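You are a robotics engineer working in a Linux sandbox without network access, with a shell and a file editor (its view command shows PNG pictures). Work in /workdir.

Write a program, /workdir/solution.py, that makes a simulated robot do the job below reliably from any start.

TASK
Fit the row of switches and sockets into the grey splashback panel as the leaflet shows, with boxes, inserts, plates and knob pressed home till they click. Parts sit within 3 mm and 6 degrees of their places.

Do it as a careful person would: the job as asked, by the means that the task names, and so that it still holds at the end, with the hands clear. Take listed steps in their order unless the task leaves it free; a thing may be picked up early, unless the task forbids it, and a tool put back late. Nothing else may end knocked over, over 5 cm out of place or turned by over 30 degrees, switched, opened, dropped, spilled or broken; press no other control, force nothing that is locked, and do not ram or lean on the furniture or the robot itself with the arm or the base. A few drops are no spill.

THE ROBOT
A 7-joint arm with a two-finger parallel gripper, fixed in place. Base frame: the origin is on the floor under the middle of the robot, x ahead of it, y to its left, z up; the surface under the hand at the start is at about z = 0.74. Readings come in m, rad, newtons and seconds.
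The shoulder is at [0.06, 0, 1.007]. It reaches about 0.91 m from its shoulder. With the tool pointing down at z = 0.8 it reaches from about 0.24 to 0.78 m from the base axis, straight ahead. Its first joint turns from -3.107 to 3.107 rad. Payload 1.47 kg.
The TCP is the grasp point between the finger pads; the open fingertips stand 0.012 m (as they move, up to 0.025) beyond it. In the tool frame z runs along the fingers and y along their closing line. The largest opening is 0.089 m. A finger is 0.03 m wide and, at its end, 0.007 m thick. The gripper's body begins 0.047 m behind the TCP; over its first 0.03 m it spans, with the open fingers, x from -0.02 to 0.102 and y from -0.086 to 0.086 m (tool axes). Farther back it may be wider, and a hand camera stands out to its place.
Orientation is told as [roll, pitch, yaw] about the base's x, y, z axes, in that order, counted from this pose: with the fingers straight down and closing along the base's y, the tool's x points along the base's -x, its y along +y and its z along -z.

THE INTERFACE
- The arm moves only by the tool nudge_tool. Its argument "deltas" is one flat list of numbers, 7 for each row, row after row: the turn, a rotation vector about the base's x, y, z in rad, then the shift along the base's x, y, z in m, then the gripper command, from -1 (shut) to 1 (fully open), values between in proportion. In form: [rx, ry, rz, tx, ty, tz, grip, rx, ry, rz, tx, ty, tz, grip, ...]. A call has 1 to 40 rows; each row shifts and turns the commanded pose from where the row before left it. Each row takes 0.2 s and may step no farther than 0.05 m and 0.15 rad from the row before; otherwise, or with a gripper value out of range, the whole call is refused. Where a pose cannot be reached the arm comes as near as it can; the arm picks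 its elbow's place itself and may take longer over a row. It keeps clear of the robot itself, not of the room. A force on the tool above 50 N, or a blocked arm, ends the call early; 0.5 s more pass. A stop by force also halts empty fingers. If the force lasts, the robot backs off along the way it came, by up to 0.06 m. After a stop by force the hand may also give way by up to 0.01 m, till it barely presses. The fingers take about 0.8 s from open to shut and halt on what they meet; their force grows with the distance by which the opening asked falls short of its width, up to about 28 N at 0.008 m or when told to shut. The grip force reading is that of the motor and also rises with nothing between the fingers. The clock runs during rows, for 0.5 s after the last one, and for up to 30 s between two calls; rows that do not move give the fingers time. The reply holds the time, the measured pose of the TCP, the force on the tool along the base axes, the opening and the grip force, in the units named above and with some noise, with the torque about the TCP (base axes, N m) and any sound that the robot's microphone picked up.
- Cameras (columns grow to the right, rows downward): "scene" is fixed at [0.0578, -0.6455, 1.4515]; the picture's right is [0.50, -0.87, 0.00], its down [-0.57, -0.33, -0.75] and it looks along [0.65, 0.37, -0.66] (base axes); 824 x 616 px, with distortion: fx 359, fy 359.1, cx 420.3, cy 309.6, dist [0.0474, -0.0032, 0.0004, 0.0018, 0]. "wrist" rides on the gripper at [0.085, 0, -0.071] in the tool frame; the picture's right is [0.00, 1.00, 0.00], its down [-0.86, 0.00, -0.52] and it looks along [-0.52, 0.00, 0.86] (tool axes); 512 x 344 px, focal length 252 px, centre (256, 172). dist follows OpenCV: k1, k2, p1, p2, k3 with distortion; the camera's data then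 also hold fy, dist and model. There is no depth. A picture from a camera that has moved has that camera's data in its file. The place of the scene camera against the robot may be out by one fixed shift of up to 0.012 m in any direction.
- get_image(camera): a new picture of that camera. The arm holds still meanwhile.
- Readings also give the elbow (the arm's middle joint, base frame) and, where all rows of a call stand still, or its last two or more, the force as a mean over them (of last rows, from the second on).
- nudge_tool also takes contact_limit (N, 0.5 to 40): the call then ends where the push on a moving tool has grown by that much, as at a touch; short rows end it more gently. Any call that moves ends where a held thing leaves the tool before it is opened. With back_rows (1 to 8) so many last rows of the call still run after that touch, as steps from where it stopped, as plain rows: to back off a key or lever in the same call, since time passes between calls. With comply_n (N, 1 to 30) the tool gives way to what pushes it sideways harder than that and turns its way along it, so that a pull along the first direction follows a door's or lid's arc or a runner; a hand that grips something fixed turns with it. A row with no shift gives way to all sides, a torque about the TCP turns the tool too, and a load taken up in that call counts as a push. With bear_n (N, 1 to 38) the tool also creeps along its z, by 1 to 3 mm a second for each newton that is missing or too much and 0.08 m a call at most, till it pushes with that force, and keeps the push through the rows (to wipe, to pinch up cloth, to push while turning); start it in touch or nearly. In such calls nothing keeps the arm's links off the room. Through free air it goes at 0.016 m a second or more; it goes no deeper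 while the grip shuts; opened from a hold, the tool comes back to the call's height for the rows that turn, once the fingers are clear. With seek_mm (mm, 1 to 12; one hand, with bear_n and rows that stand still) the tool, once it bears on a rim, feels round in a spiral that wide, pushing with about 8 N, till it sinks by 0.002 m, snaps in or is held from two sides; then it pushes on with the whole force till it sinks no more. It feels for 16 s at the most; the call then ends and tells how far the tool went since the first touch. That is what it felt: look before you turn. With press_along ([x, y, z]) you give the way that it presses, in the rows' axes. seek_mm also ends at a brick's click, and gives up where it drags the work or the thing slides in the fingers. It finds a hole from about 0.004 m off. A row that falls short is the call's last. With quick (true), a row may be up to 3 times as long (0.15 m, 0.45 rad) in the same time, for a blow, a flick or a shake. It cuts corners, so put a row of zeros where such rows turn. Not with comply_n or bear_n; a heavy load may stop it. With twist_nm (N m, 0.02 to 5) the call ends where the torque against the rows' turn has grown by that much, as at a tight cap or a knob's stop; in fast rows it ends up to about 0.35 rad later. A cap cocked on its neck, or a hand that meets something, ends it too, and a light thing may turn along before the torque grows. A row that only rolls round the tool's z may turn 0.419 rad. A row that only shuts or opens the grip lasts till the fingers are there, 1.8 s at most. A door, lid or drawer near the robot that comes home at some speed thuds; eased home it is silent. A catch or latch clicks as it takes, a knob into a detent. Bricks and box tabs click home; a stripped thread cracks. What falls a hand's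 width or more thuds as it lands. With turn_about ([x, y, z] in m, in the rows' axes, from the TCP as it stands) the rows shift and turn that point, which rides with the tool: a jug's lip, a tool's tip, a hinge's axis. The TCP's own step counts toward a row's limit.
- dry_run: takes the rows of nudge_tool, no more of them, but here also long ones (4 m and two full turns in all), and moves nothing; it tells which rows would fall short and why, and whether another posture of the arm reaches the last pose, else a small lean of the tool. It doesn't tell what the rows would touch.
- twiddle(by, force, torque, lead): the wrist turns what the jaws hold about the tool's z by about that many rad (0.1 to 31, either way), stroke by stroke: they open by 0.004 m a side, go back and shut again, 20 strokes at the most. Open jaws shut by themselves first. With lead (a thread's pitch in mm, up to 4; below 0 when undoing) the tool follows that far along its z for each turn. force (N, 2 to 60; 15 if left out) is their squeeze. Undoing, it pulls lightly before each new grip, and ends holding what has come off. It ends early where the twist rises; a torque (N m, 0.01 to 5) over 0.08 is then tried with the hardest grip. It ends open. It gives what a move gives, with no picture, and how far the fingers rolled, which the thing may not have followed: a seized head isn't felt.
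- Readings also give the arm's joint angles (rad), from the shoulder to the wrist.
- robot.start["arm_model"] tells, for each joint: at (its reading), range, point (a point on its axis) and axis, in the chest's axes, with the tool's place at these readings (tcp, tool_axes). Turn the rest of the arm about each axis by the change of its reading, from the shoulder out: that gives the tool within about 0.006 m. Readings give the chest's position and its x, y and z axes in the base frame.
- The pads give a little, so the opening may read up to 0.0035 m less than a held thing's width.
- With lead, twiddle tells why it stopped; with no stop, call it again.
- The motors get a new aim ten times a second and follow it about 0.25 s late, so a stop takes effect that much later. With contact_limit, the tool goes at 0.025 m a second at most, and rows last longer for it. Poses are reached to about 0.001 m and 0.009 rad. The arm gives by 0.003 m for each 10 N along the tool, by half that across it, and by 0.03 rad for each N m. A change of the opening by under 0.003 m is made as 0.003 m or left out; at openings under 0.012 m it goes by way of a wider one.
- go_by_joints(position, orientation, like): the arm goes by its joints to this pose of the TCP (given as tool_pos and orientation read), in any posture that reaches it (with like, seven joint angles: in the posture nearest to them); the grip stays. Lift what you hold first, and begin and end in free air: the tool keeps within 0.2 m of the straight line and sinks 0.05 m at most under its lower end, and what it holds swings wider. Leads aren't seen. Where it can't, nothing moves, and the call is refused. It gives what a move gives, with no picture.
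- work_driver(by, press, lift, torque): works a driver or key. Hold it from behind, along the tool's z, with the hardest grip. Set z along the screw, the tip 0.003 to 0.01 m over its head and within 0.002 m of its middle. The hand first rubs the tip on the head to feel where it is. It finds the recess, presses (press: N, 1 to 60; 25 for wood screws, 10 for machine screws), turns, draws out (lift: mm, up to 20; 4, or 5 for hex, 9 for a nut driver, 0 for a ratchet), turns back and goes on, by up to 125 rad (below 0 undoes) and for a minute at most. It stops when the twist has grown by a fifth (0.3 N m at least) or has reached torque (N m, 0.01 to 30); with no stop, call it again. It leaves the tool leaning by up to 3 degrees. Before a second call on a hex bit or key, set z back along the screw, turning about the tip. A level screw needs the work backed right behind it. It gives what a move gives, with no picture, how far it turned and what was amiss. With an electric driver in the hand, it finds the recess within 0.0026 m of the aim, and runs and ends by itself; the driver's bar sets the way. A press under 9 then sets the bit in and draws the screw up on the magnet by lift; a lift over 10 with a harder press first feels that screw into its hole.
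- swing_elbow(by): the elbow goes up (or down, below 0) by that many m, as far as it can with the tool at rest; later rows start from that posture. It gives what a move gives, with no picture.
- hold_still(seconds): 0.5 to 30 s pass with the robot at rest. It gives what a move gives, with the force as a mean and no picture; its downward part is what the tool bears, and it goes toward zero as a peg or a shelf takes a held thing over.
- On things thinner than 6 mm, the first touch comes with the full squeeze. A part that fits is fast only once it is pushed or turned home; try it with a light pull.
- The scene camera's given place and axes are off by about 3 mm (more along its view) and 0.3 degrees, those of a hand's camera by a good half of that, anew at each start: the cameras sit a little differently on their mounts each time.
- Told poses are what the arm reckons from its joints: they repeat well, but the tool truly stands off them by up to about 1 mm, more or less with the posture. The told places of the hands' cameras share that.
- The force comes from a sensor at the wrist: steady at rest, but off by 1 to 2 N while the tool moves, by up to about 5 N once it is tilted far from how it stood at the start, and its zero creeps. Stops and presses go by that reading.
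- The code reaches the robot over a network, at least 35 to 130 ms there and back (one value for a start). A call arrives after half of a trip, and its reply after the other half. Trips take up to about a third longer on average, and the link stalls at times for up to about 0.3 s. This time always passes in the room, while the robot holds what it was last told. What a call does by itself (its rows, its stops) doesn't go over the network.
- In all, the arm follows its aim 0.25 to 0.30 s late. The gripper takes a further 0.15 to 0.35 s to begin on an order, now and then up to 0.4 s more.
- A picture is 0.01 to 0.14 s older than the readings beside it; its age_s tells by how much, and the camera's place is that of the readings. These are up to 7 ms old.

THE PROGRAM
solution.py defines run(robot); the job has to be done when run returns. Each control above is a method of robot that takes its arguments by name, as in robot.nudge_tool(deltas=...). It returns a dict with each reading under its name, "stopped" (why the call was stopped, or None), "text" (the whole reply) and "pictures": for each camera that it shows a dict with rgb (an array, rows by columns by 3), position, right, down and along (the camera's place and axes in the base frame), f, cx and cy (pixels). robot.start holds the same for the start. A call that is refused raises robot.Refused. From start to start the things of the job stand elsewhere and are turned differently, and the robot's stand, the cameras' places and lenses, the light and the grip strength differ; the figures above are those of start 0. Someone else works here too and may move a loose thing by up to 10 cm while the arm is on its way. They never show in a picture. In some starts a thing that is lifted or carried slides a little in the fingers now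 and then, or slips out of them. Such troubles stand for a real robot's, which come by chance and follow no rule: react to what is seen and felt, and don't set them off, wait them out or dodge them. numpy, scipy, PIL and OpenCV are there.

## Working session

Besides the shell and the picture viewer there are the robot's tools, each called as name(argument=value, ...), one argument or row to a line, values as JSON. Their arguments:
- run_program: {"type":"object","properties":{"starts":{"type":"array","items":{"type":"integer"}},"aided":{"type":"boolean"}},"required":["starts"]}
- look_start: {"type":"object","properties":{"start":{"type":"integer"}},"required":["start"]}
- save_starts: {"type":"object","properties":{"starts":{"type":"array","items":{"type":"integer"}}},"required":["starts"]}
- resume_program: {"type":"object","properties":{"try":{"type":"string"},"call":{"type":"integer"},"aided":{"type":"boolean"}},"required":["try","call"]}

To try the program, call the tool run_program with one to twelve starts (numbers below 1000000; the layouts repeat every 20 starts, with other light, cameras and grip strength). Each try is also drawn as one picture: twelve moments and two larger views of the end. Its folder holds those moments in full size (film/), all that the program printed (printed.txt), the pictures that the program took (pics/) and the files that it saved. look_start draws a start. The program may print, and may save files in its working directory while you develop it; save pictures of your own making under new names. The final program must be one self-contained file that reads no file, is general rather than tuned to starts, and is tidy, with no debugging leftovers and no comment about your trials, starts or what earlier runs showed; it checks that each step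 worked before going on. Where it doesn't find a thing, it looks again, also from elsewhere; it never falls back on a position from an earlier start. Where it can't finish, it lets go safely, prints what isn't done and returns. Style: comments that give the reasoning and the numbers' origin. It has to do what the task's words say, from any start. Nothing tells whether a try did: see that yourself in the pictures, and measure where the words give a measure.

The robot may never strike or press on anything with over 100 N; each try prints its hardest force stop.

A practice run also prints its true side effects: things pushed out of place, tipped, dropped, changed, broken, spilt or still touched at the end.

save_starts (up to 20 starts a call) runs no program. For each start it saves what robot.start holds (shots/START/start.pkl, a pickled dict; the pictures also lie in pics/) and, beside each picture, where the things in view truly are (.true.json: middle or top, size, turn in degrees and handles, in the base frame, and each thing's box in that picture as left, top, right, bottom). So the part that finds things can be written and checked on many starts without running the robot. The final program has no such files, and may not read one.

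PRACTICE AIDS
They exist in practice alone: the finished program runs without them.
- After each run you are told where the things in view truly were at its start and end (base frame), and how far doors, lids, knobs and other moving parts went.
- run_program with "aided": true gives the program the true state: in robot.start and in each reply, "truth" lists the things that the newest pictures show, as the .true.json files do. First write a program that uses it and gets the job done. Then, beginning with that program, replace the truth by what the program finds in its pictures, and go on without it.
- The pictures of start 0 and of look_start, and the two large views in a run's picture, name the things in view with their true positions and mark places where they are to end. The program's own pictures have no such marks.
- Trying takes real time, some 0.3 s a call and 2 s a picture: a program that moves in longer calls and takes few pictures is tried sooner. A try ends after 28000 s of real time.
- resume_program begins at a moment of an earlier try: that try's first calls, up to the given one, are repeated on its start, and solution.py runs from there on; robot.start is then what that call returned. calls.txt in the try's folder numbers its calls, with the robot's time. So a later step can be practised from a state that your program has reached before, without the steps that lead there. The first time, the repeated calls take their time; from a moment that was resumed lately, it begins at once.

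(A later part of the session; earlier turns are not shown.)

```bash
cd /workdir && ls src && cat tmp/final.sh && awk 'length>100 {print FILENAME": "FNR": "$0}' src/*.py
```

```text
00_head.py
10_arm.py
20_parts.py
30_vision.py
35_measure.py
37_stray.py
40_bench.py
50_handle.py
55_cavity.py
60_fit.py
#!/bin/bash
# builds the final solution.py: the sources without their logging lines
cd /workdir; python3 - <<'P'
import glob,re
parts=[]
for f in sorted(glob.glob('src/[0-8]*.py')):
    L=[l for l in open(f).read().split('\n') if not re.match(r"\s*(log\(|_snap\(|for k in \{t\.kind)",l)]
    parts.append('\n'.join(L).strip('\n'))
open('solution.py','w').write('\n\n\n'.join(parts)+'\n')
P
python3 -c "import ast;ast.parse(open('/workdir/solution.py').read())"
src/20_parts.py: 155:         FRAME.outlines[0], Outline((0.1427, 0.0362), 0.0115, 0.012, WHITE, hole=True, spacing=0.008),
src/20_parts.py: 156:         *[Outline((0.0285, 0.0285), 0.0, 0.008, WHITE, hole=True, x=x, spacing=0.008) for x in SLOTS]]),
src/30_vision.py: 13:     return out.reshape(-1, *image.shape[2:])[:len(flat)].reshape(np.shape(uv)[:-1] + image.shape[2:])
src/30_vision.py: 183:         thing.visible = len(set(numbers)) / sum(len(o.tops) * len(found) for o in thing.kind.outlines)
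src/30_vision.py: 191:         if thing.kind is KNOB and self.likeness(Thing(FACE_DOWN[KNOB], thing.p, thing.R)) > KNOB_HOLE:
src/30_vision.py: 210:         return shown @ pattern / np.sqrt((shown @ shown + len(uv) * 0.01 ** 2) * (pattern @ pattern))
src/30_vision.py: 267:             rough = self.fit(self.place_near(shape, p, yaw + tries, 0.012, screens), screens=screens)
src/37_stray.py: 8:                 and np.sum(np.linalg.norm((points[chosen] - points[i])[:, :2], axis=1) < 0.03) < crowd):
src/37_stray.py: 52:     R = rot(rng.normal(0, [0.5, 0.5, 0], p.shape)) @ rot(rng.uniform(-np.pi, np.pi, (len(p), 1)) * UP)
src/37_stray.py: 82:         if np.abs(thing.corners()[:, 2] - bench).max() < 0.008:     # nothing is thin enough to prop it
src/37_stray.py: 90:     for k in {t.kind for t in guesses}: b = max([t for t in guesses if t.kind is k], key=lambda t: t.score); log('   fine', k.name, 'm%.2f l%.2f' % (b.match, b.likeness), b.p * 1e3, 'tilt %.0f' % np.degrees(np.arccos(min(b.R[2, 2], 1))))
src/40_bench.py: 50:         return np.vstack([points, held.corners(), held.corners(held.kind.height)]) if held else points
src/50_handle.py: 143:             arm.set_opening(grasp.opening if grasp.inside else max(grasp.opening, arm.opening + 0.006))
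src/50_handle.py: 256:         views = [self.look_down(az + aside / r, np.clip(r - 0.06, 0.3, 0.68), stray.p[2] - TABLE + 0.14)
src/50_handle.py: 270:         log('rescue', kind.name, stray and (stray.kind.name, round(stray.score, 2), self.panel.local(stray.p) * 1e3, np.degrees(np.arccos(min(stray.R[2, 2], 1))), _err(stray)))
src/55_cavity.py: 15:     along, across = np.array([-np.cos(angle), np.sin(angle)]), np.array([np.sin(angle), np.cos(angle)])
src/55_cavity.py: 39:         log('  under', plate.kind.name, plate.match, plate.visible, plate.likeness, hole.local(plate.p) * 1e3, _err(plate) if plate.match > 0.5 else '')
src/55_cavity.py: 43:         """The pose with the spot `aside` from the fingertips' middle, toward the batten, at y, z."""
src/55_cavity.py: 75:         if not arm.bear([np.r_[turn_between(a[1], b[1]), b[0] - a[0]] for a, b in zip(poses, poses[1:])],
src/55_cavity.py: 79:         gap = min(np.linalg.norm(corner - raised_edge(a, thickness)) for a in np.arange(0, 1.2, 0.01))
src/60_fit.py: 77:                     return True         # it fell right over its place: a touch will tell how it lies
src/60_fit.py: 78:                 log('   try', n, (goal.local(self.held.moved(arm.p, arm.R).p) + fit.seat * UP) * 1e3, turn_between(R, arm.R)[2] * 1e3)
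```

```bash
cd /workdir && sed -n 1,620p solution.py
```

```text
"""Fit a row of four switches and sockets into the splashback panel, as its leaflet shows.

Everything is found with the hand camera.  The panel is fixed, so it is measured once, from
several sides, which also calibrates the camera's mount.  Each loose part is then looked at just
before it is gripped, measured again in the fingers above its place, lowered by feel, pressed
home and checked.  Lengths are in m, angles in rad, forces in N, all in the base frame unless
said otherwise.
"""
from collections import namedtuple
from functools import lru_cache
from itertools import product

import cv2
import numpy as np
from scipy.spatial import Delaunay
from scipy.spatial.transform import Rotation

UP = np.array([0.0, 0.0, 1.0])


def rot(vector):
    return Rotation.from_rotvec(vector).as_matrix()


def rot_z(angle):
    c, s = np.cos(angle), np.sin(angle)
    return np.array([[c, -s, 0.0], [s, c, 0.0], [0.0, 0.0, 1.0]])


def turn_between(R_from, R_to):
    return Rotation.from_matrix(R_to @ R_from.T).as_rotvec()


def unit(angle):
    return np.array([np.cos(angle), np.sin(angle), 0.0])


def wrap(angle, period=2 * np.pi):
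    return (angle + period / 2) % period - period / 2


def at_height(p, z):
    return np.array([p[0], p[1], z])


class Trouble(Exception):
    """A step did not come out as it should."""


class Missing(Trouble):
    """A part is not to be found, or cannot be got at."""


# ---------------------------------------------------------------------------------------------
# The arm.  Link lengths are those of robot.start["arm_model"].
# ---------------------------------------------------------------------------------------------
SHOULDER = np.array([0.06, 0.0, 1.007])
ARM_LENGTH = 0.649          # shoulder to wrist joint with the elbow straight
HAND_LENGTH = 0.247         # wrist joint to TCP along the tool's z ...
HAND_OFFSET = 0.076         # ... and across it
TWIST_LIMIT = 2.9           # the last joint ends at 3.05 either way
MAX_OPENING = 0.0889
CAMERA_AT = np.array([0.085, 0.0, -0.071])
CAMERA_ALONG = np.array([-0.5176, 0.0, 0.8556])
ZERO_ORIENTATION = np.diag([-1.0, 1.0, -1.0])


def tool_axes(heading, lean=0.0, toward=None):
    """Fingers down with the camera on the `heading` side, their tips then swung by `lean`."""
    d = unit(heading if toward is None else toward)
    return rot(lean * np.cross(d, UP)) @ rot_z(heading) @ np.diag([1.0, -1.0, -1.0])


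def azimuth(p):
    return np.arctan2(p[1] - SHOULDER[1], p[0] - SHOULDER[0])


def radius(p):
    return np.hypot(p[0] - SHOULDER[0], p[1] - SHOULDER[1])


def to_polar(p, R):
    """A pose as azimuth, radius, height, lean (2) and twist: what is safe to interpolate,
    since the arm then swings round its stand and never winds its last joint past the end."""
    az = azimuth(p)
    local = rot_z(-az) @ R
    axis = np.cross(-UP, local[:, 2])
    lean = axis / np.sinc(np.arccos(np.clip(-local[2, 2], -1, 1)) / np.pi)
    x = rot(-lean) @ local[:, 0]
    return np.array([az, radius(p), p[2], lean[0], lean[1], np.arctan2(x[1], x[0])])


def from_polar(c):
    p = at_height(SHOULDER + c[1] * unit(c[0]), c[2])
    return p, rot_z(c[0]) @ rot([c[3], c[4], 0.0]) @ tool_axes(c[5])


def twist_of(p, R):
    """How far a pose winds the last joint from the middle of its range."""
    return abs(to_polar(p, R)[5])


def reachable(p, R, spare=0.008):
    wrist = p - HAND_LENGTH * R[:, 2] - SHOULDER
    along = wrist @ R[:, 2]
    across = np.linalg.norm(wrist - along * R[:, 2])
    return (np.hypot(along, across - HAND_OFFSET) < ARM_LENGTH - spare
            and min(radius(p), np.hypot(*wrist[:2])) > 0.24 and twist_of(p, R) < TWIST_LIMIT)


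def tip_length(opening):
    """How far the fingertips stand beyond the TCP.  They ride on 55 mm links, which gives the
    told 12 mm when open and 25 mm near shut."""
    return np.sqrt(0.055 ** 2 - (opening / 2 - 0.009) ** 2) - 0.030


@lru_cache(16)
def hand_points(opening):
    """Points on the outside of the fingers, the housing and the camera, in the tool's axes.
    A finger is 7 mm thick at its tip and, with its link, 0.45 mm thicker for each mm behind."""
    tip, points = tip_length(opening), []
    for side in (-1, 1):
        for x in np.linspace(-0.015, 0.015, 5):
            points.append((x, side * opening / 2, tip))
            points += [(x, side * (opening / 2 + 0.007 + 0.45 * back), tip - back)
                       for back in (0.0, 0.01, 0.02, 0.03, 0.04, 0.05, 0.065, 0.08)]
    for x, half, z in ((-0.027, 0.052, -0.047), (0.027, 0.052, -0.047), (-0.056, 0.04, -0.08),
                       (-0.056, 0.04, -0.12), (0.07, 0.022, -0.06), (0.102, 0.022, -0.062),
                       (0.113, 0.022, -0.095), (0.06, 0.05, -0.16)):
        points += [(x, y, z) for y in np.linspace(-half, half, 5)]
    return np.array(points)


class Arm:
    """Moves to absolute poses.  The robot only takes steps, so the pose aimed at is kept here."""

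    def __init__(self, robot):
        self.robot = robot
        self.grip = 1.0
        self.clicks = 0                 # catches heard to take, less those heard to let go
        self.read(robot.start)
        self.aim = self.p, self.R

    def read(self, reply):
        self.reply = reply
        self.p = np.array(reply["tool_pos"])
        self.R = Rotation.from_euler("xyz", reply["orientation"]).as_matrix() @ ZERO_ORIENTATION
        self.opening = reply["opening"]
        self.force = np.array(reply["contact_force"])
        heard = str(reply.get("heard"))
        self.clicks += heard.count("snap") + heard.count("click") - heard.count("pop")

    @property
    def tip_height(self):
        return self.p[2] + tip_length(self.opening) * self.R[2, 2]

    @property
    def heading(self):
        return np.arctan2(self.R[1, 0], self.R[0, 0])

    def send(self, rows, **options):
        """Runs rows of (turn, shift); tells whether all of them ran."""
        for first in range(0, len(rows), 40):
            deltas = [float(x) for row in rows[first:first + 40] for x in (*row, self.grip)]
            self.read(self.robot.nudge_tool(deltas=deltas, **options))
            if self.reply["stopped"]:
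                self.aim = self.p, self.R
                return False
        # Where the arm stands further from the aim than its load explains, the aim is wrong.
        give = 0.0015 + 0.0005 * np.linalg.norm(self.force)
        if (np.linalg.norm(self.p - self.aim[0]) > give
                or np.linalg.norm(turn_between(self.R, self.aim[1])) > 12 * give):
            self.aim = self.p, self.R
        return True

    def follow(self, poses, step=0.04, **options):
        rows = []
        for p, R in poses:
            shift, turn = p - self.aim[0], turn_between(self.aim[1], R)
            n = int(max(np.linalg.norm(shift) / step, np.linalg.norm(turn) / 0.14)) + 1
            rows += [np.r_[turn, shift] / n] * n
            self.aim = p, R
        return self.send(rows, **options)

    def line(self, p, R=None, **options):
        return self.follow([(p, self.aim[1] if R is None else R)], **options)

    def rise(self, by, **options):
        return self.line(self.aim[0] + by * UP, **options)

    def feel_down(self, by, limit=4.0, step=0.003):
        """Goes down slowly; tells whether it got all the way without touching anything.  A stop
        comes about one step late, which adds 3 N for each mm of the step."""
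        return self.rise(-by, step=step, contact_limit=limit)

    def settle(self, p, R):
        """Takes out what the arm is off by.  Its motors move in steps of about 0.5 mm."""
        for attempt in range(4):
            self.aim = self.p, self.R if attempt == 0 else R
            if not self.line(p, R, step=0.015) or np.linalg.norm((p - self.p)[:2]) < 0.0004:
                break

    def press(self, forces, done):
        """Pushes down with one force after the other until done(); gives the tips' height then.
        The arm gives up to 0.55 mm for each newton, and a quarter of that outward: so the push
        slants inward, and its aim is taken back at the end."""
        along = -UP - 0.23 * unit(azimuth(self.p))
        for force in forces:
            self.send([np.zeros(6)] * 4, bear_n=force, press_along=[float(x) for x in along])
            if done():
                break
        height = self.tip_height
        self.send([np.r_[0, 0, 0, -0.00055 * max(self.force[2], 0.0) * along] / 3] * 3)
        self.aim = self.p, self.R
        return height

    def bear(self, rows, force, along=-UP):
        """Runs rows while the tool keeps pushing with `force`; tells whether all of them ran."""
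        done = self.send(rows, bear_n=float(force), press_along=[float(x) for x in along])
        self.aim = self.p, self.R
        return done

    def wait(self, seconds):
        """Lets the arm and the fingers come to rest, and goes on from where they then are."""
        self.send([np.zeros(6)] * int(seconds / 0.2))
        self.aim = self.p, self.R

    def rub(self, radius):
        """Drags what is under the fingertips round a circle.  Friction keeps the push sideways
        to about the 4 N that they bear with, which is too little to unseat anything."""
        path = [np.zeros(3)] * 3 + [radius * unit(a) for a in np.linspace(0, 2 * np.pi, 13)]
        self.send([np.r_[0, 0, 0, b - a] for a, b in zip(path, path[1:] + path[:1])], bear_n=4.0)
        self.aim = self.p, self.R

    def ask_opening(self, opening):
        """Sets the opening for the rows to come; tells whether that is a change."""
        before, self.grip = self.grip, float(np.clip(2 * opening / MAX_OPENING - 1, -1, 1))
        return self.grip != before

    def set_opening(self, opening):
        if self.ask_opening(opening):
            self.send([np.zeros(6)])

    @property
    def wound(self):
        """Whether a hand that leant far has left the wrist flipped or the elbow out sideways."""
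        joints = self.reply["joint angles"]
        return joints[5] < 0 or max(abs(joints[2]), abs(joints[4])) > 1.5

    def unwind(self):
        """Goes up and takes the plain posture: elbow up, camera outward, last joint mid range."""
        az, height = azimuth(self.p), TABLE + 0.32
        self.rise(max(height - self.p[2], 0.0))
        orientation = Rotation.from_matrix(tool_axes(az) @ ZERO_ORIENTATION).as_euler("xyz")
        self.read(self.robot.go_by_joints(
            position=[float(x) for x in at_height(SHOULDER + 0.45 * unit(az), height)],
            orientation=[float(x) for x in orientation],
            like=[float(az), 0.0, 0.0, 1.9, 0.0, 1.3, 0.0]))
        self.aim = self.p, self.R


# ---------------------------------------------------------------------------------------------
# The parts.  Sizes are those of the kit (standard 71 mm pitch, 68 mm holes, 55 mm plates).
# A part's origin is the middle of its underside; fitted, its x runs along the row to the right.
# ---------------------------------------------------------------------------------------------
TABLE = 0.74
PANEL_HEIGHT = 0.057        # a 12 mm board on 45 mm battens
PITCH = 0.071
SLOTS = PITCH * np.array([-1.5, -0.5, 0.5, 1.5])

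# Mixes of R, G, B that are higher on a thing than round it.
WHITE, DARK = (0.0, 0.3, 0.7), (-0.3, -0.4, -0.3)
RED, GREEN, BLUE = (1.0, -1.0, 0.0), (-1.0, 1.0, 0.0), (-1.0, 0.0, 1.0)
METAL, BRASS = (-0.7, 0.0, 1.0), (1.0, 0.0, -1.0)


def flat_distance(q, half):
    """From points to a circle or rectangle round the origin; below zero inside it."""
    if np.isscalar(half):
        return np.hypot(q[..., 0], q[..., 1]) - half
    x, y = np.abs(q[..., 0]) - half[0], np.abs(q[..., 1]) - half[1]
    return np.hypot(np.maximum(x, 0), np.maximum(y, 0)) + np.minimum(np.maximum(x, y), 0)


def ground_grid(centre, span, cell, z):
    ticks = cell * np.arange(-int(span / cell), int(span / cell) + 1)
    return np.stack(np.meshgrid(centre[0] + ticks, centre[1] + ticks, [z]), -1)[:, :, 0]


class Outline:
    """The upright wall of a solid (or of a hole in it), as points with outward normals."""

    def __init__(self, half, foot, top, mix, hole=False, x=0.0, slope=0.0, spacing=0.004):
        self.half, self.top, self.mix, self.hole = half, top, mix, hole
        self.middle = np.array([x, 0.0, 0.0])
        if np.isscalar(half):
            angles = np.linspace(0, 2 * np.pi, max(int(2 * np.pi * half / spacing), 32), False)
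            normals = np.c_[np.cos(angles), np.sin(angles)]
            points = half * normals
        else:
            points, normals = [], []
            for n in np.array([[1, 0], [0, 1], [-1, 0], [0, -1]]):
                t = n[::-1]
                length = abs(t @ half) - 0.003          # corners are blurred: keep off them
                for s in np.linspace(-length, length, int(2 * length / spacing) + 1):
                    points.append(n * half + s * t)
                    normals.append(n)
        self.feet = np.c_[points, np.full(len(points), foot)] + self.middle
        self.tops = np.c_[self.feet[:, :2], top + slope * self.feet[:, 1]]
        self.normals = np.c_[np.array(normals) * (-1 if hole else 1), np.zeros(len(points))]

    def distance(self, q):
        return flat_distance(q - self.middle, self.half) * (-1 if self.hole else 1)


class Face:
    """The marks on a part's top, which tell what it is and which way round it lies: spots of
    (x, y, radius or half sides) in which `mix` is high, within `half` of the middle."""

    def __init__(self, half, z, mix, spots):
        grid = ground_grid((0, 0), 0.028, 0.0015, z).reshape(-1, 3)
        self.points, self.mix = grid[flat_distance(grid, half) < 0], mix
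        gap = np.min([flat_distance(self.points - [x, y, 0], size) for x, y, size in spots], 0)
        self.pattern = np.clip(0.5 - gap / 0.004, 0, 1)     # soft, as the pictures are


# How a part is fitted.  It is gripped over `width` with the fingertips `tips` above its
# underside, which they must leave free for what it goes into.  That underside may land on the rim
# of its place at height `rim` above the bench, is past that at `caught`, is let go at `release`
# and ends up at `seat`.  It is pressed home, fingers `spread` apart, on a face `pad` above it.
Fit = namedtuple("Fit", "width tips rim caught release seat spread pad")


class Kind:
    """What is known of a kind of part.  `half` is its radius or its half sides, `colour` the
    class of its top, `ways` how many of its four quarter turns fit its place."""

    def __init__(self, name, half, height, colour, outlines, face=None, ways=4, fit=None, of=None):
        self.name, self.half, self.height, self.fit = name, half, height, fit
        self.face_up, self.face_down = of or self, of is not None
        self.colour, self.outlines, self.face, self.ways = colour, outlines, face, ways
        self.tiers = [(half, height)]       # the upright prisms that it fills
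        self.round = np.isscalar(half)
        self.repeats = np.pi / 2 if self.round or half[0] == half[1] else np.pi


def insert_kind(colour, mix, top, marks=None):
    face = marks and Face((0.018, 0.018), 0.036, *marks)
    kind = Kind(colour + " insert", (0.035, 0.035), 0.036 if marks else 0.052, colour,
                [Outline((0.0207, 0.0207), 0.0265, top, mix),
                 Outline((0.0349, 0.0349), 0.0246, 0.026, METAL)], face, 2 if marks else 4,
                Fit(0.0415, 0.028, 0.059, 0.053, 0.0365, 0.035, 0.0 if marks else 0.015, 0.0362))
    kind.tiers = [(kind.half, 0.027), ((0.021, 0.021), 0.036), (0.004, kind.height)]
    return kind


def plate_kind(name, top, face, ways, slope=0.0, rim=0.0713, spread=0.0):
    return Kind(name + " plate", (0.0275, 0.0275), top + 0.0275 * slope, "white",
                [Outline((0.0274, 0.0274), 0.0005, top, WHITE, slope=slope)], face, ways,
                Fit(0.055, 0.0065, rim, 0.0699, 0.0653, 0.064, spread, top))


def pair(x, radius):
    return [(-x, 0.0, radius), (x, 0.0, radius)]


PANEL = Kind("panel", (0.18, 0.07), PANEL_HEIGHT, "slate",
             [Outline((0.18, 0.07), 0.045, PANEL_HEIGHT, BLUE, spacing=0.008)]
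             + [Outline(0.0337, 0.045, PANEL_HEIGHT, BLUE, hole=True, x=x, spacing=0.006)
                for x in SLOTS])
BOX = Kind("box", 0.035, 0.037, "orange", [Outline(0.035, 0.036, 0.037, RED)],
           fit=Fit(0.0695, 0.022, 0.057, 0.025, 0.023, 0.0217, 0.0, 0.0035))
# Held by its rim a box swings at a touch, and let fall askew it can slip right through its hole.
# So it is fitted from inside: fingertips on its floor, knuckles spread against its mouth.  These
# are the openings with which the fingers go in, at which they halt, and that is asked of them.
BOX_ENTRY, BOX_HOLD, BOX_SPREAD = 0.024, 0.0325, 0.04
INSERTS = [insert_kind("red", RED, 0.036, (WHITE, [(0.0, 0.0, (0.0135, 0.0063))])),
           insert_kind("blue", BLUE, 0.036),
           insert_kind("black", DARK, 0.035, (BRASS, pair(0.0095, 0.004))),
           insert_kind("green", GREEN, 0.035, (WHITE, pair(0.012, 0.005)))]
FRAME = Kind("cover frame", (0.1475, 0.041), 0.012, "white",
             [Outline((0.1477, 0.0412), 0.001, 0.012, WHITE, spacing=0.008)]
             + [Outline((0.028, 0.028), 0.004, 0.012, WHITE, hole=True, x=x, spacing=0.008)
                for x in SLOTS], ways=2,
             fit=Fit(0.015, 0.0075, 0.072, 0.068, 0.0655, 0.057, 0.0, 0.012))
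PLATES = [plate_kind("rocker", 0.0138, Face((0.024, 0.024), 0.0135, RED,
                                            [(0.0, -0.02, (0.006, 0.0015))]), 1, slope=0.045),
          plate_kind("dimmer", 0.0125, Face((0.023, 0.023), 0.0125, DARK, [(0.0, 0.0, 0.004)]), 4,
                     rim=0.08, spread=0.015),
          plate_kind("socket", 0.0153, Face(0.014, 0.0085, DARK, pair(0.0095, 0.0025)), 2),
          plate_kind("aerial", 0.0153, Face((0.023, 0.023), 0.0153, DARK, pair(0.012, 0.0063)), 2)]
KNOB = Kind("knob", 0.016, 0.015, "white", [Outline(0.0158, 0.0005, 0.014, WHITE)],
            fit=Fit(0.0315, 0.003, 0.087, 0.084, 0.0783, 0.077, 0.0, 0.0148))
# From close by the knob's wall mirrors the bench, and only its top disc has clear edges.
CLOSE_UP = {KNOB: Kind("knob", 0.016, 0.015, "white", [Outline(0.0145, 0.0145, 0.015, WHITE)])}


def face_down(kind, width, outlines, colour="white", face=None):
    """How a part looks and is gripped after a fall has turned it over."""
    return Kind("upturned " + kind.name, kind.half, outlines[0].top, colour, outlines, face,
                fit=kind.fit._replace(width=width, tips=0.003), of=kind)


# An insert then shows its dark body and is gripped by its metal plate, a plate shows its hollow,
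# the frame its skirt and the knob its hole.
HOLLOW = [spot for side in (-0.018, 0.018)
          for spot in ((side, 0.0, (0.003, 0.021)), (0.0, side, (0.021, 0.003)))]
FACE_DOWN = {
    **{kind: face_down(kind, 0.07, [Outline(0.0265, 0.0115, 0.036, DARK),
                                    Outline((0.0349, 0.0349), 0.01, 0.0114, METAL)], "black")
       for kind in INSERTS},
    **{kind: face_down(kind, 0.055, [Outline((0.0274, 0.0274), 0.0005, top, WHITE)],
                       face=Face((0.026, 0.026), top, DARK, HOLLOW))
       for kind in PLATES for top in [kind.outlines[0].top]},
    FRAME: face_down(FRAME, 0.015, [
        FRAME.outlines[0], Outline((0.1427, 0.0362), 0.0115, 0.012, WHITE, hole=True, spacing=0.008),
        *[Outline((0.0285, 0.0285), 0.0, 0.008, WHITE, hole=True, x=x, spacing=0.008) for x in SLOTS]]),
    KNOB: face_down(KNOB, 0.0315, KNOB.outlines,
                    face=Face(0.011, 0.015, DARK, [(0.0, 0.0, 0.003)]))}
# The leaflet is an A3 sheet on a stand.  All that lies behind it counts as part of it.
LEAFLET = Kind("leaflet", (0.22, 0.16), 0.005, "white", [])
LEAFLET_SLOPE = np.radians(60)


class Thing:
    """A part of some kind at some pose."""

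    def __init__(self, kind, p, R):
        self.kind, self.p, self.R = kind, np.array(p, float), R
        self.visible = 0.0      # the share of its outline that the last picture showed,
        self.match = 0.0        # the share of that which lay on an edge,
        self.likeness = 0.0     # and how like this kind its top looked

    @property
    def score(self):
        return self.match * min(self.likeness / 0.7, 1.0) * (0.8 + 0.2 * self.visible)

    @property
    def yaw(self):
        return np.arctan2(self.R[1, 0], self.R[0, 0])

    def world(self, points):
        return self.p + np.asarray(points) @ self.R.T

    def local(self, points):
        return (np.asarray(points) - self.p) @ self.R

    def moved(self, p, R):
        """Where it is when the frame that its pose is told in stands at p, R."""
        return Thing(self.kind, p + R @ self.p, R @ self.R)

    def seen_from(self, p, R):
        return Thing(self.kind, (self.p - p) @ R, R.T @ self.R)

    def ways_round(self, kind):
        """Parts of that kind in this outline, one for each quarter turn that looks different."""
        return [Thing(kind, self.p, self.R @ rot_z(quarter * np.pi / 2))
                for quarter in range(4 // kind.ways if kind.face else 1)]

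    def corners(self, z=0.0):
        half = np.ones(2) * self.kind.half
        count = 2 + int(half[0] / 0.02)
        return self.world([(x, y, z) for x in np.linspace(-half[0], half[0], count)
                           for y in (-half[1], 0.0, half[1])])

    def distance(self, points):
        """From points to this thing and all under it; below zero inside."""
        q, distances = self.local(points), []
        for half, height in self.kind.tiers:
            flat, above = flat_distance(q, half), q[..., 2] - height
            distances.append(np.where(above > 0, np.hypot(np.maximum(flat, 0), above), flat))
        return np.min(distances, 0)


# ---------------------------------------------------------------------------------------------
# Seeing.  Colour only proposes places; a part counts as found where its outline fits the edges.
# ---------------------------------------------------------------------------------------------
BENCH_TINT = np.array([1.13, 1.0, 0.84])    # the bench's colour where the white parts are neutral
KNOB_HOLE = 0.65            # a knob this like its own underside, with the hole, lies upside down


def sample(image, uv):
    flat = np.asarray(uv, np.float32).reshape(-1, 2)
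    pad = np.zeros((512 - len(flat) % 512, 2), np.float32)  # remap wants a modest 2-D map
    out = cv2.remap(image, np.vstack([flat, pad]).reshape(-1, 512, 2), None, cv2.INTER_LINEAR,
                    borderMode=cv2.BORDER_CONSTANT)
    return out.reshape(-1, *image.shape[2:])[:len(flat)].reshape(np.shape(uv)[:-1] + image.shape[2:])


def bench_colour(rgb):
    """The median of the brownish pixels."""
    pixels = cv2.GaussianBlur(rgb.astype(np.float32), (0, 0), 1.5)[::3, ::3].reshape(-1, 3) + 1
    warmth = pixels[:, 0] / pixels[:, 2]
    brown = (warmth > 1.17) & (warmth < 1.8) & (pixels[:, 1] > 30) & (pixels[:, 1] > pixels[:, 2])
    return np.median(pixels[brown] if brown.sum() > 200 else pixels, axis=0)


def white_balance(pictures):
    """The gains that give the bench in these pictures its true tint."""
    colours = np.array([bench_colour(picture["rgb"]) for picture in pictures])
    return BENCH_TINT / np.median(colours / colours[:, 1:2], axis=0)


def screened(points, eye, screen):
    """Which of the points a thing hides from an eye above it."""
    rise = (screen.p[2] + screen.kind.height - points[..., 2]) / (eye[2] - points[..., 2])
    return (rise > 0) & np.any([screen.distance(points + (share * rise)[..., None] * (eye - points))
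                                < 0.001 for share in (0.33, 0.66, 0.98)], axis=0)


class View:
    """A picture of the hand camera, with the camera's pose and the fingers masked out."""

    def __init__(self, picture, tool, opening, gains, mount):
        self.picture = picture
        self.f = picture["f"]
        self.centre = np.array([picture["cx"], picture["cy"]]) - 0.5    # counted to pixel middles
        self.set_mount(mount)
        rgb = picture["rgb"].astype(np.float32) * np.float32(gains)
        self.rgb = cv2.GaussianBlur(rgb / np.float32(bench_colour(rgb)[1]), (0, 0), 0.7)
        self.level = cv2.GaussianBlur(self.rgb.mean(2), (0, 0), 3) + 0.15
        self.channels = cv2.split(cv2.GaussianBlur(self.rgb, (0, 0), 1.0) + 0.03)
        self.mixes = {}
        self.tool, self.opening, self.between_fingers = tool, opening, False
        self.clear = np.zeros(rgb.shape[:2], np.float32)
        self.clear[3:-3, 3:-3] = 1.0
        half, tip = opening / 2, tip_length(opening)
        pad = [(half, tip), (half + 0.007, tip), (half, tip - 0.04), (half + 0.015, tip - 0.04)]
        link = [(half - 0.002, tip - 0.038), (half + 0.015, tip - 0.038), (half + 0.04, -0.055),
                (max(half - 0.02, 0), -0.055)]
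        for side in (-1, 1):
            for profile in (pad, link):
                corners = np.array([(x, side * y, z) for y, z in profile for x in (-0.015, 0.015)])
                self.clear *= 1 - self.patch(tool[0] + corners @ tool[1].T)
        self.clear = cv2.erode(self.clear, np.ones((7, 7), np.uint8))

    def show_between_fingers(self):
        """For a held part: the camera looks between the pads, so they hide nothing there."""
        self.between_fingers = True

    def set_mount(self, mount):
        """Corrects the told pose by a shift and a turn in the camera's own axes."""
        axes = np.array([self.picture[k] for k in ("right", "down", "along")]).T
        self.at = self.picture["position"] + axes @ mount[:3]
        self.axes = axes @ rot(mount[3:])

    def project(self, points):
        q = (points - self.at) @ self.axes
        return self.centre + self.f * q[..., :2] / np.maximum(q[..., 2:], 1e-3)

    def patch(self, points):
        """1 on the pixels that a convex body with these corners covers."""
        hull = cv2.convexHull(np.round(self.project(points)).astype(np.int32))
        return cv2.fillConvexPoly(np.zeros_like(self.clear), hull, 1.0)

    def slopes(self, points):
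        """Pixels moved per metre of each point's shift: an array (..., 2, 3)."""
        q = (points - self.at) @ self.axes
        depth = np.maximum(q[..., 2], 1e-3)[..., None, None]
        return self.f / depth * (self.axes.T[:2] - q[..., :2, None] / depth * self.axes.T[2])

    def sees(self, points, screens=()):
        seen = sample(self.clear, self.project(points)) > 0.9
        if self.between_fingers:
            q = (points - self.tool[0]) @ self.tool[1]
            seen |= (np.abs(q[..., 1]) < self.opening / 2 + 0.002) & (np.abs(q[..., 0]) < 0.03)
        for screen in screens:
            seen &= ~screened(points, self.at, screen)
        return seen

    def mix(self, weights):
        """A colour mix and its gradient, the latter relative to the brightness thereabouts."""
        if weights not in self.mixes:
            image = self.rgb @ np.float32(weights)
            soft = cv2.GaussianBlur(image, (0, 0), 0.9)
            gradient = np.dstack([cv2.Sobel(soft, -1, 1, 0), cv2.Sobel(soft, -1, 0, 1)])
            self.mixes[weights] = image, gradient / (8 * self.level[..., None])
        return self.mixes[weights]

    def colour_class(self, name):
        """1 where a pixel has that colour.  The bounds lie about midway between the classes."""
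        r, g, b = self.channels
        neutral = (b > 0.84 * r) & (b < 1.2 * r)
        found = {"orange": (r > 1.9 * g) & (b < 0.72 * g + 0.03),
                 "red": (r > 1.6 * g) & (b > 0.75 * g),
                 "blue": (b > 1.8 * r) & (b > 1.3 * g),
                 "green": (g > 1.35 * r) & (g > 1.15 * b),
                 "black": neutral & (g < 0.85),
                 "white": neutral & (g > 0.9),
                 "grey": neutral,
                 "slate": (b > 1.03 * r) & (b < 1.7 * r)}[name]
        return found * self.clear

    def rim(self, thing, outline):
        """The outline as seen from here.  A wall that faces the camera shows its foot and, if it
        looks wide enough, its top; any other only its top.  Gives these points, their numbers
        on the outline and their outward normals in the picture."""
        tops, feet = thing.world(outline.tops), thing.world(outline.feet)
        normals = outline.normals @ thing.R.T
        sight = self.at - tops
        facing = np.sum(normals * sight, 1)
        slopes = self.slopes(tops)
        along = np.einsum("nij,nj->ni", slopes, np.cross(thing.R[:, 2], normals))
        across = along[:, ::-1] * [1, -1] / np.linalg.norm(along, axis=1)[:, None]
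        across *= np.sign(np.einsum("ni,nij,nj->n", across, slopes, normals))[:, None]
        width = np.einsum("ni,nij,nj->n", across, slopes, feet - tops)
        show_top, show_foot = (facing < 0) | (width > 3), facing > 0
        if outline.hole and np.isscalar(outline.half):      # at its sides the near rim hides it
            show_foot = facing > 0.5 * np.linalg.norm(sight[:, :2], axis=1)
        numbers = np.r_[np.flatnonzero(show_top), np.flatnonzero(show_foot)]
        return np.vstack([tops[show_top], feet[show_foot]]), numbers, across[numbers]

    def edges(self, thing, reach, screens=()):
        """For each visible outline point: the point, the pixels it moves outward per metre, the
        way to the nearest strong edge (within about `reach` pixels), that edge's strength and
        the point's number."""
        found = [(np.zeros((0, 3)), np.zeros((0, 3)), np.zeros(0), np.zeros(0), np.zeros(0))]
        steps = np.arange(-reach - 1.5, reach + 1.6, 0.5)
        for i, outline in enumerate(thing.kind.outlines):
            points, numbers, across = self.rim(thing, outline)
```

```bash
cd /workdir && sed -n 620,1000p solution.py
```

```text
            points, numbers, across = self.rim(thing, outline)
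            keep = self.sees(points, screens)
            if not keep.any():
                continue
            points, across = points[keep], across[keep]
            uv = self.project(points)
            grid = uv[:, None] + steps[None, :, None] * across[:, None]
            side = across[:, None, ::-1] * [1, -1]
            profile = sum(sample(self.mix(outline.mix)[0], grid + s * side) for s in (-1, 0, 1)) / 3
            drop = (profile[:, :-2] - profile[:, 2:]) / sample(self.level, uv)[:, None]
            inner = drop[:, 1:-1]
            peaks = (inner >= drop[:, :-2]) & (inner >= drop[:, 2:])
            k = np.argmax(inner * peaks * np.exp(-0.5 * (steps[2:-2] / reach) ** 2), axis=1)
            rows = np.arange(len(k))
            before, best, after = (drop[rows, k + j] for j in range(3))
            shift = 0.5 * (before - after) / np.minimum(before - 2 * best + after, -1e-6)
            found.append((points, np.einsum("ni,nij->nj", across, self.slopes(points)),
                          steps[2:-2][k] + 0.5 * np.clip(shift, -1, 1), best * peaks[rows, k],
                          1000 * i + numbers[keep]))
        return [np.concatenate(column) for column in zip(*found)]

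    def fit(self, thing, freedom=None, screens=(), reaches=(4, 3, 2, 1.5, 1.5), others=()):
        """Moves the thing onto the edges of this view and any `others`.  `freedom` is how far it
        may plausibly be off along and about its own axes; by default it lies flat at its height."""
        if freedom is None:
            freedom = (0.01, 0.01, 0, 0, 0, 0 if thing.kind.round else 0.2)
        freedom, moved = np.array(freedom), np.zeros(6)
        for reach in reaches:
            found = [view.edges(thing, reach, screens) for view in (self, *others)]
            points, slopes, gaps, strengths, _ = map(np.concatenate, zip(*found))
            numbers = np.concatenate([edges[4] + i / len(found) for i, edges in enumerate(found)])
            A = np.c_[slopes @ thing.R, np.cross(points - thing.p, slopes) @ thing.R] * freedom
            step = robust_step(A, gaps, strengths, reach, moved)
            moved += step
            thing.p = thing.p + thing.R @ (freedom * step)[:3]
            thing.R = thing.R @ rot((freedom * step)[3:])
        good = (np.abs(gaps - A @ step) < 0.9) & (strengths > 0.025)
        thing.visible = len(set(numbers)) / sum(len(o.tops) * len(found) for o in thing.kind.outlines)
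        thing.match = (len(set(numbers[good])) / max(len(set(numbers)), 1)
                       * min(thing.visible / 0.6, 1))
        return thing

    def likeness(self, thing, screens=()):
        """How well the thing's top shows its marks (a correlation), or else its plain colour."""
        face, top = thing.kind.face, thing.kind.outlines[0]
        if thing.kind is KNOB and self.likeness(Thing(FACE_DOWN[KNOB], thing.p, thing.R)) > KNOB_HOLE:
            return 0.0
        if face is None:
            inside = (top.tops - top.middle) * [0.8, 0.8, 1]
            if np.max(top.half) > 0.1:
                inside = top.tops - 0.006 * top.normals
            points = thing.world(inside)
            points = points[self.sees(points, screens)]
            shown = sample(self.colour_class(thing.kind.colour), self.project(points))
            return shown.mean() if len(points) > 4 else 0.0
        points = thing.world(face.points)
        seen = self.sees(points, screens)
        if face.pattern[seen].sum() < 0.7 * face.pattern.sum():
            return 0.0
        uv = self.project(points[seen])
        both = np.c_[sample(self.mix(face.mix)[0], uv) / sample(self.level, uv).mean(),
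                     face.pattern[seen]]
        shading = np.c_[face.points[seen, :2], np.ones(len(uv))]
        shown, pattern = (both - shading @ np.linalg.lstsq(shading, both, rcond=None)[0]).T
        return shown @ pattern / np.sqrt((shown @ shown + len(uv) * 0.01 ** 2) * (pattern @ pattern))

    def place_near(self, kind, p, yaws, span, screens=()):
        """The best pose of a flat-lying part within `span` of p, by the gradient on its outline."""
        cell = max(1.3 * np.linalg.norm(p - self.at) / self.f, 0.001)
        shifts = ground_grid((0, 0), span, cell, 0.0).reshape(-1, 3)
        best, best_score = None, -np.inf
        for yaw in yaws:
            thing, score = Thing(kind, p, rot_z(yaw)), 0.0
            for outline in kind.outlines:
                points, _, across = self.rim(thing, outline)
                uv = self.project(points + shifts[:, None])
                gradient = sample(self.mix(outline.mix)[1], uv)
                drop = -np.sum(gradient * across, -1)
                vote = drop * np.abs(drop) / (np.sum(gradient ** 2, -1) + 0.03 ** 2)
                score = score + (vote * sample(self.clear, uv)) @ self.sees(points, screens)
            if score.max() > best_score:
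                best, best_score = Thing(kind, p + shifts[score.argmax()], thing.R), score.max()
        return best

    def proposals(self, kind, centre, span, z, yaws):
        """Poses round `centre` where a patch of the kind's colour and shape lies, best first."""
        shape = kind.outlines[0]
        cell = np.clip(np.max(shape.half) / 8, 0.002, 0.005)
        ground = ground_grid(centre, span, cell, z)
        uv = self.project(ground + shape.top * UP)
        patch, seen = sample(self.colour_class(kind.colour), uv), sample(self.clear, uv)
        around = ground_grid((0, 0), np.linalg.norm(shape.half) + 0.025, cell, 0.0)
        scores = []
        for yaw in yaws:
            gap = np.max([o.distance(around @ rot_z(yaw)) for o in kind.outlines
                          if o is shape or o.hole], axis=0)
            inside, outside = np.float32(gap < 0), np.float32((gap > 0.007) & (gap < 0.018))
            scores.append(cv2.filter2D(patch, -1, inside)
                          / np.maximum(cv2.filter2D(seen, -1, inside), 0.7 * inside.sum())
                          - 0.7 * cv2.filter2D(patch, -1, outside / outside.sum()))
        score = cv2.GaussianBlur(np.max(scores, 0), (0, 0), 1)
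        peaks = (score > 0.3) & (score >= cv2.dilate(score, np.ones((11, 11), np.uint8)))
        best = np.argsort(-score[peaks])[:16]
        return zip(ground[peaks][best], yaws[np.argmax(scores, 0)[peaks][best]])

    def identify(self, rough, kinds, screens=()):
        """Which of these kinds, and which way round, a fitted outline is."""
        options = [way for kind in kinds for way in rough.ways_round(kind)]
        thing = self.fit(max(options, key=lambda t: self.likeness(t, screens)), screens=screens)
        thing.likeness = self.likeness(thing, screens)
        return thing

    def find(self, kinds, centre, span, z, screens=()):
        """The parts of these kinds, which share an outline, that lie flat at height z round
        `centre`, best first."""
        shape = kinds[-1]
        step = 0.01 / np.max(shape.half)
        yaws = np.zeros(1) if shape.round else np.arange(0, shape.repeats, step)
        tries = [0.0] if shape.round else step * np.linspace(-1, 1, 9)
        things = []
        for p, yaw in self.proposals(shape, centre, span, z, yaws):
            rough = self.fit(self.place_near(shape, p, yaw + tries, 0.012, screens), screens=screens)
            if rough.match < 0.3:
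                continue
            thing = self.identify(rough, kinds, screens)
            if thing.match > 0.4 and thing.likeness > 0.3:
                things.append(thing)
        things.sort(key=lambda t: -t.match)
        return [t for i, t in enumerate(things) if all(u.distance(t.p) > 0 for u in things[:i])]


def edge_weights(gaps, strengths, reach):
    """One over the variance (0.4 pixels each) for clear edges, less for faint and stray ones."""
    return np.clip(strengths / 0.05, 0, 1) ** 2 / 0.4 ** 2 / (1 + (gaps / (0.35 * reach)) ** 2) ** 2


def robust_step(A, gaps, strengths, reach, so_far):
    """Reweighted least squares, for unknowns scaled to a spread of one about their start."""
    step = np.zeros(len(so_far))
    for _ in range(4):
        weighted = A.T * edge_weights(gaps - A @ step, strengths, reach)
        step = np.linalg.solve(weighted @ A + np.eye(len(step)), weighted @ gaps - so_far)
    return step


def find_panel(view):
    """The panel, with its x to the right as seen from the robot, or None."""
    for panel in view.find([PANEL], view.at, 0.45, TABLE):
        if panel.match > 0.55:
            if panel.local(SHOULDER)[1] > 0:
                panel.R = rot_z(np.pi) @ panel.R
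            return panel
    return None


def find_leaflet(view, panel):
    """The leaflet behind the panel, or None.  It is where the picture is white just inside the
    sheet's foot and sides, and not just outside them."""
    white = cv2.GaussianBlur(view.colour_class("white"), (0, 0), 2)
    edge = np.array([(x, 0.0, 0.0) for x in np.linspace(-0.19, 0.19, 20)]
                    + [(x, y, 0.0) for x in (-0.21, 0.21) for y in np.linspace(0.02, 0.12, 5)])
    inward = np.where(edge[:, 1:2] == 0, [0.0, 0.008, 0.0], edge * [-0.06, 0.0, 0.0])
    feet = panel.world([(x, y, 0.0) for x in np.arange(-0.25, 0.25, 0.01)
                        for y in np.arange(0.11, 0.34, 0.004)])
    best, best_score = None, 0.4
    for yaw in panel.yaw + np.arange(-0.3, 0.31, 0.025):
        R = rot_z(yaw) @ rot([LEAFLET_SLOPE, 0.0, 0.0])
        inside, outside = (sample(white, view.project(feet[:, None] + (edge + way * inward) @ R.T))
                           for way in (1, -1))
        score = (inside * (1 - outside)).mean(1)
        if score.max() > best_score:
            best, best_score = Thing(LEAFLET, feet[score.argmax()] + 0.15 * R[:, 1], R), score.max()
    return best


def calibrate(views, panel):
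    """Fits the panel's place and the camera's mount to several views at once; gives the mount.
    The spreads are the told ones: 2 mm and 3 mrad for the mount, a little more for each pose.
    The last two unknowns take up the widening of the board's and the holes' edges by blur."""
    spread = np.r_[0.01, 0.01, 0.05, [0.002] * 3, [0.003] * 3,
                   np.tile([0.0003] * 3 + [0.0007] * 3, len(views)), 0.3, 0.5]
    total = np.zeros(len(spread))
    for reach in (4, 3, 2, 1.5, 1.5):
        rows, gaps, strengths = [], [], []
        for i, view in enumerate(views):
            own = slice(9 + 6 * i, 15 + 6 * i)
            view.set_mount(total[3:9] + total[own])
            points, slopes, gap, strength, _ = view.edges(panel, reach)
            in_hole = np.abs(panel.local(points)[:, :2] / PANEL.half).max(1) < 0.9
            A = np.zeros((len(gap), len(spread)))
            A[:, :3] = np.c_[slopes[:, :2], np.cross(points - panel.p, slopes)[:, 2]]
            A[:, 3:9] = A[:, own] = -np.c_[slopes @ view.axes,
                                           np.cross(points - view.at, slopes) @ view.axes]
            A[:, -2:] = np.c_[~in_hole, in_hole]
            rows.append(A * spread)
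            gaps.append(gap - A[:, -2:] @ total[-2:])
            strengths.append(np.minimum(strength, 0.028))   # neighbouring points share errors
        step = spread * robust_step(np.vstack(rows), np.concatenate(gaps),
                                    np.concatenate(strengths), reach, total / spread)
        total += step
        panel.p, panel.R = panel.p + at_height(step, 0.0), rot_z(step[2]) @ panel.R
    return total[3:9]


def leaders(points, scores, count, crowd):
    """The numbers of the best points, but of those within 30 mm of each other only a `crowd`."""
    chosen = []
    for i in np.argsort(-scores)[:8 * count]:
        if (len(chosen) < count
                and np.sum(np.linalg.norm((points[chosen] - points[i])[:, :2], axis=1) < 0.03) < crowd):
            chosen.append(i)
    return chosen


def rough_poses(views, kind, centre, known):
    """Poses at any slant, within 0.2 m of `centre`, in which a part's colours end at its outlines
    in all views; best first.  Many random poses each climb toward that, first on blurred
    pictures and then on ever sharper ones."""
    rng, top = np.random.default_rng(0), kind.outlines[0].top * UP
    points = np.vstack([o.tops[::2] for o in kind.outlines]) - top
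    normals = np.vstack([o.normals[::2] for o in kind.outlines])
    metal = np.concatenate([np.full(len(o.tops[::2]), o.mix is METAL) for o in kind.outlines])
    underside = Thing(kind, -top, np.eye(3)).corners() * [0.7, 0.7, 1.0]
    images = [np.dstack([view.colour_class(kind.colour), view.colour_class("grey")])
              for view in views]

    def blurred(width):
        return [cv2.GaussianBlur(image, (0, 0), width) for image in images]

    def placed(p, R, points):
        return p[:, None] + np.einsum("nij,kj->nki", R, points)

    def free(p):        # of the panel, and of known things that could be taken for this one
        return np.min([o.distance(p) for o in known
                       if o.kind.colour in (kind.colour, PANEL.colour)], 0) > 0.007

    def scores(p, R, maps, margin):
        total = 0.0
        for view, image in zip(views, maps):
            inside, outside = (sample(image, view.project(placed(p, R, points + way * normals)))
                               for way in (-margin, margin))
            ends = inside * (1 - outside)
            total = total + np.where(metal, ends[..., 1], ends[..., 0]).mean(1)
        above_bench = placed(p, R, underside)[..., 2].min(1) > TABLE - 0.004
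        return total * (free(p) & above_bench & (R[:, 2, 2] > 0.1))

    # The middle of its top is where its colour stands out in most views.
    p = at_height(centre, TABLE) + rng.uniform([-0.2, -0.2, 0.005], [0.2, 0.2, 0.11], (150000, 3))
    p = p[free(p)]
    shown = [sample(near[..., 0] - far[..., 0], view.project(p))
             for view, near, far in zip(views, blurred(4), blurred(25))]
    stands_out = np.median(shown, 0) + np.min(shown, 0)
    p = np.repeat(p[leaders(p, stands_out, 600, 100)], 8, 0)
    R = rot(rng.normal(0, [0.5, 0.5, 0], p.shape)) @ rot(rng.uniform(-np.pi, np.pi, (len(p), 1)) * UP)
    levers = [0.03, np.max(kind.half), np.max(kind.half)]
    for margin, count, rounds in ((0.009, 600, 10), (0.006, 250, 24), (0.004, 80, 60),
                                  (0.0025, 32, 60)):
        maps = blurred(400 * margin)
        score = scores(p, R, maps, margin)
        keep = leaders(p, score, count, count // 4)
        p, R, score = p[keep], R[keep], score[keep]
        for _ in range(rounds):
            size = margin * rng.uniform(0.1, 0.7, (len(p), 1))
            q = p + size * rng.normal(size=p.shape)
            turned = R @ rot(size * rng.normal(size=p.shape) / levers)
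            new = scores(q, turned, maps, margin)
            better = new > score
            p[better], R[better], score[better] = q[better], turned[better], new[better]
    return [Thing(kind, p[i] - R[i] @ top, R[i]) for i in leaders(p, score, 12, 4)]


def best_fit(views, guesses, panel):
    """Fits parts that may lie at any slant to the views; gives the best, or None if it is poor."""
    screens, bench = [panel], panel.p[2]

    def best_way(thing, kind):
        return max(((view.likeness(way, screens), way.R) for way in thing.ways_round(kind)
                    for view in views), key=lambda option: option[0])

    for thing in guesses:
        kind = thing.kind
        for freedom in (0.004, 0.002):
            views[0].fit(thing, [freedom] * 3 + [30 * freedom] * 3, screens, others=views[1:])
        if np.abs(thing.corners()[:, 2] - bench).max() < 0.008:     # nothing is thin enough to prop it
            thing.p, thing.R = at_height(thing.p, bench), rot_z(thing.yaw)
            views[0].fit(thing, None, screens, others=views[1:])
        thing.likeness, thing.R = best_way(thing, kind)
        rivals = [other for other in PLATES if kind.face_up in PLATES and other is not kind]
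        if (any(best_way(thing, other)[0] > thing.likeness for other in rivals)
                or kind is KNOB and best_way(thing, FACE_DOWN[KNOB])[0] > KNOB_HOLE):
            thing.likeness = 0.0
    best = max(guesses, key=lambda thing: thing.score)
    return best if best.score > 0.25 else None


def either_side_up(thing):
    """Guesses for a part whose top has been found, but which may be the other way up."""
    top = thing.world(thing.kind.outlines[0].top * UP)
    return [Thing(kind, top - kind.outlines[0].top * thing.R[:, 2], thing.R)
            for kind in (thing.kind.face_up, FACE_DOWN.get(thing.kind.face_up)) if kind]


# ---------------------------------------------------------------------------------------------
# The bench: what lies where, and how to move the hand over it.
# ---------------------------------------------------------------------------------------------
GROUPS = [[BOX], *[[kind] for kind in INSERTS], [FRAME], PLATES, [KNOB]]    # by shared outline
SURE = 0.7                  # paint splashes on the bench score up to 0.6, parts mostly over 0.8


class Bench:
    def __init__(self, robot):
        self.robot, self.arm = robot, Arm(robot)
        self.gains, self.mount = None, np.zeros(6)
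        self.panel = self.leaflet = self.ground = None
        self.loose, self.fitted = [], []
        self.last_seen = {}             # for each kind, where to look first if it goes missing
        self.held = None                # the part in the fingers, in the tool's axes,
        self.hold = 0.0                 # and the opening at which they halted on it
        self.surveys = 0

    def look(self):
        picture = self.robot.get_image(camera="wrist")["pictures"]["wrist"]
        gains = white_balance([picture]) if self.gains is None else self.gains
        return View(picture, (self.arm.p, self.arm.R), self.arm.opening, gains, self.mount)

    def look_down(self, az, r, height=0.3):
        """A picture with the hand leaning so that the camera, 0.1 m higher, looks straight down."""
        p, R = from_polar(np.array([az, r, TABLE + height, 0.0, -0.5, 0.0]))
        while self.leaflet and self.leaflet.distance(p + self.body() @ R.T).min() < 0.01:
            p = p + 0.02 * UP
        self.travel(p, R)
        return self.look()

    def still_wanted(self, kind):
        return (4 if kind is BOX else 1) - sum(thing.kind is kind for thing in self.fitted)

    def candidates(self, kind):
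        return sorted((t for t in self.loose if t.kind is kind), key=lambda t: -t.score)

    def obstacles(self, but=None):
        """All that stands on the bench; of doubtful sightings only as many as there are parts."""
        loose = [thing for group in GROUPS for kind in group
                 for thing in self.candidates(kind)[:self.still_wanted(kind)]]
        return [thing for thing in [self.panel, self.leaflet, *self.fitted, *loose]
                if thing is not None and thing is not but]

    def clearance(self, points, obstacles):
        return min(thing.distance(points).min() for thing in obstacles)

    def body(self):
        points, held = hand_points(self.arm.opening), self.held
        return np.vstack([points, held.corners(), held.corners(held.kind.height)]) if held else points

    def route(self, p, R, bulge):
        """Poses along an arc to p, R, drawn in by `bulge`, each as low as clears what is under
        it.  An empty hand stays above all loose parts, in case one has been moved."""
        start, end, body = to_polar(*self.arm.aim), to_polar(p, R), self.body()
        change = np.abs(end - start)
        length = np.hypot(change[0] * max(start[1], end[1]), change[1]) + 2 * bulge
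        turn = np.linalg.norm(change[3:5]) + abs((end - start)[[0, 5]].sum())
        n = int(max(length / (0.035 if self.held is None else 0.02), turn / 0.13)) + 1
        stations = np.linspace(start, end, n + 1)
        stations[:, 1] -= bulge * np.sin(np.linspace(0, np.pi, n + 1))
        poses = [from_polar(c) for c in stations]
        points = np.array([q + body @ axes.T for q, axes in poses])
        floor = np.full(points.shape[:2], TABLE + (0.075 if self.held is None else 0.045))
        for thing in self.obstacles(but=self.leaflet):
            near = flat_distance(thing.local(points), thing.kind.half) < 0.03
            floor[near] = np.maximum(floor[near], thing.p[2] + thing.kind.height + 0.012)
        heights = stations[:, 2] + np.maximum((floor - points[..., 2]).max(1), 0)
        apart = np.abs(np.subtract.outer(np.arange(n + 1), np.arange(n + 1)))
        heights = (heights - 0.015 * apart).max(1)          # climb ahead of what is high
        return [(at_height(q, z), axes) for (q, axes), z in zip(poses, heights)]

    def travel(self, p, R):
        """Up, over and down to p, R, keeping off the leaflet."""
        if self.held is None and self.arm.wound:
            self.arm.unwind()
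        body = self.body()

        def room(route):
```

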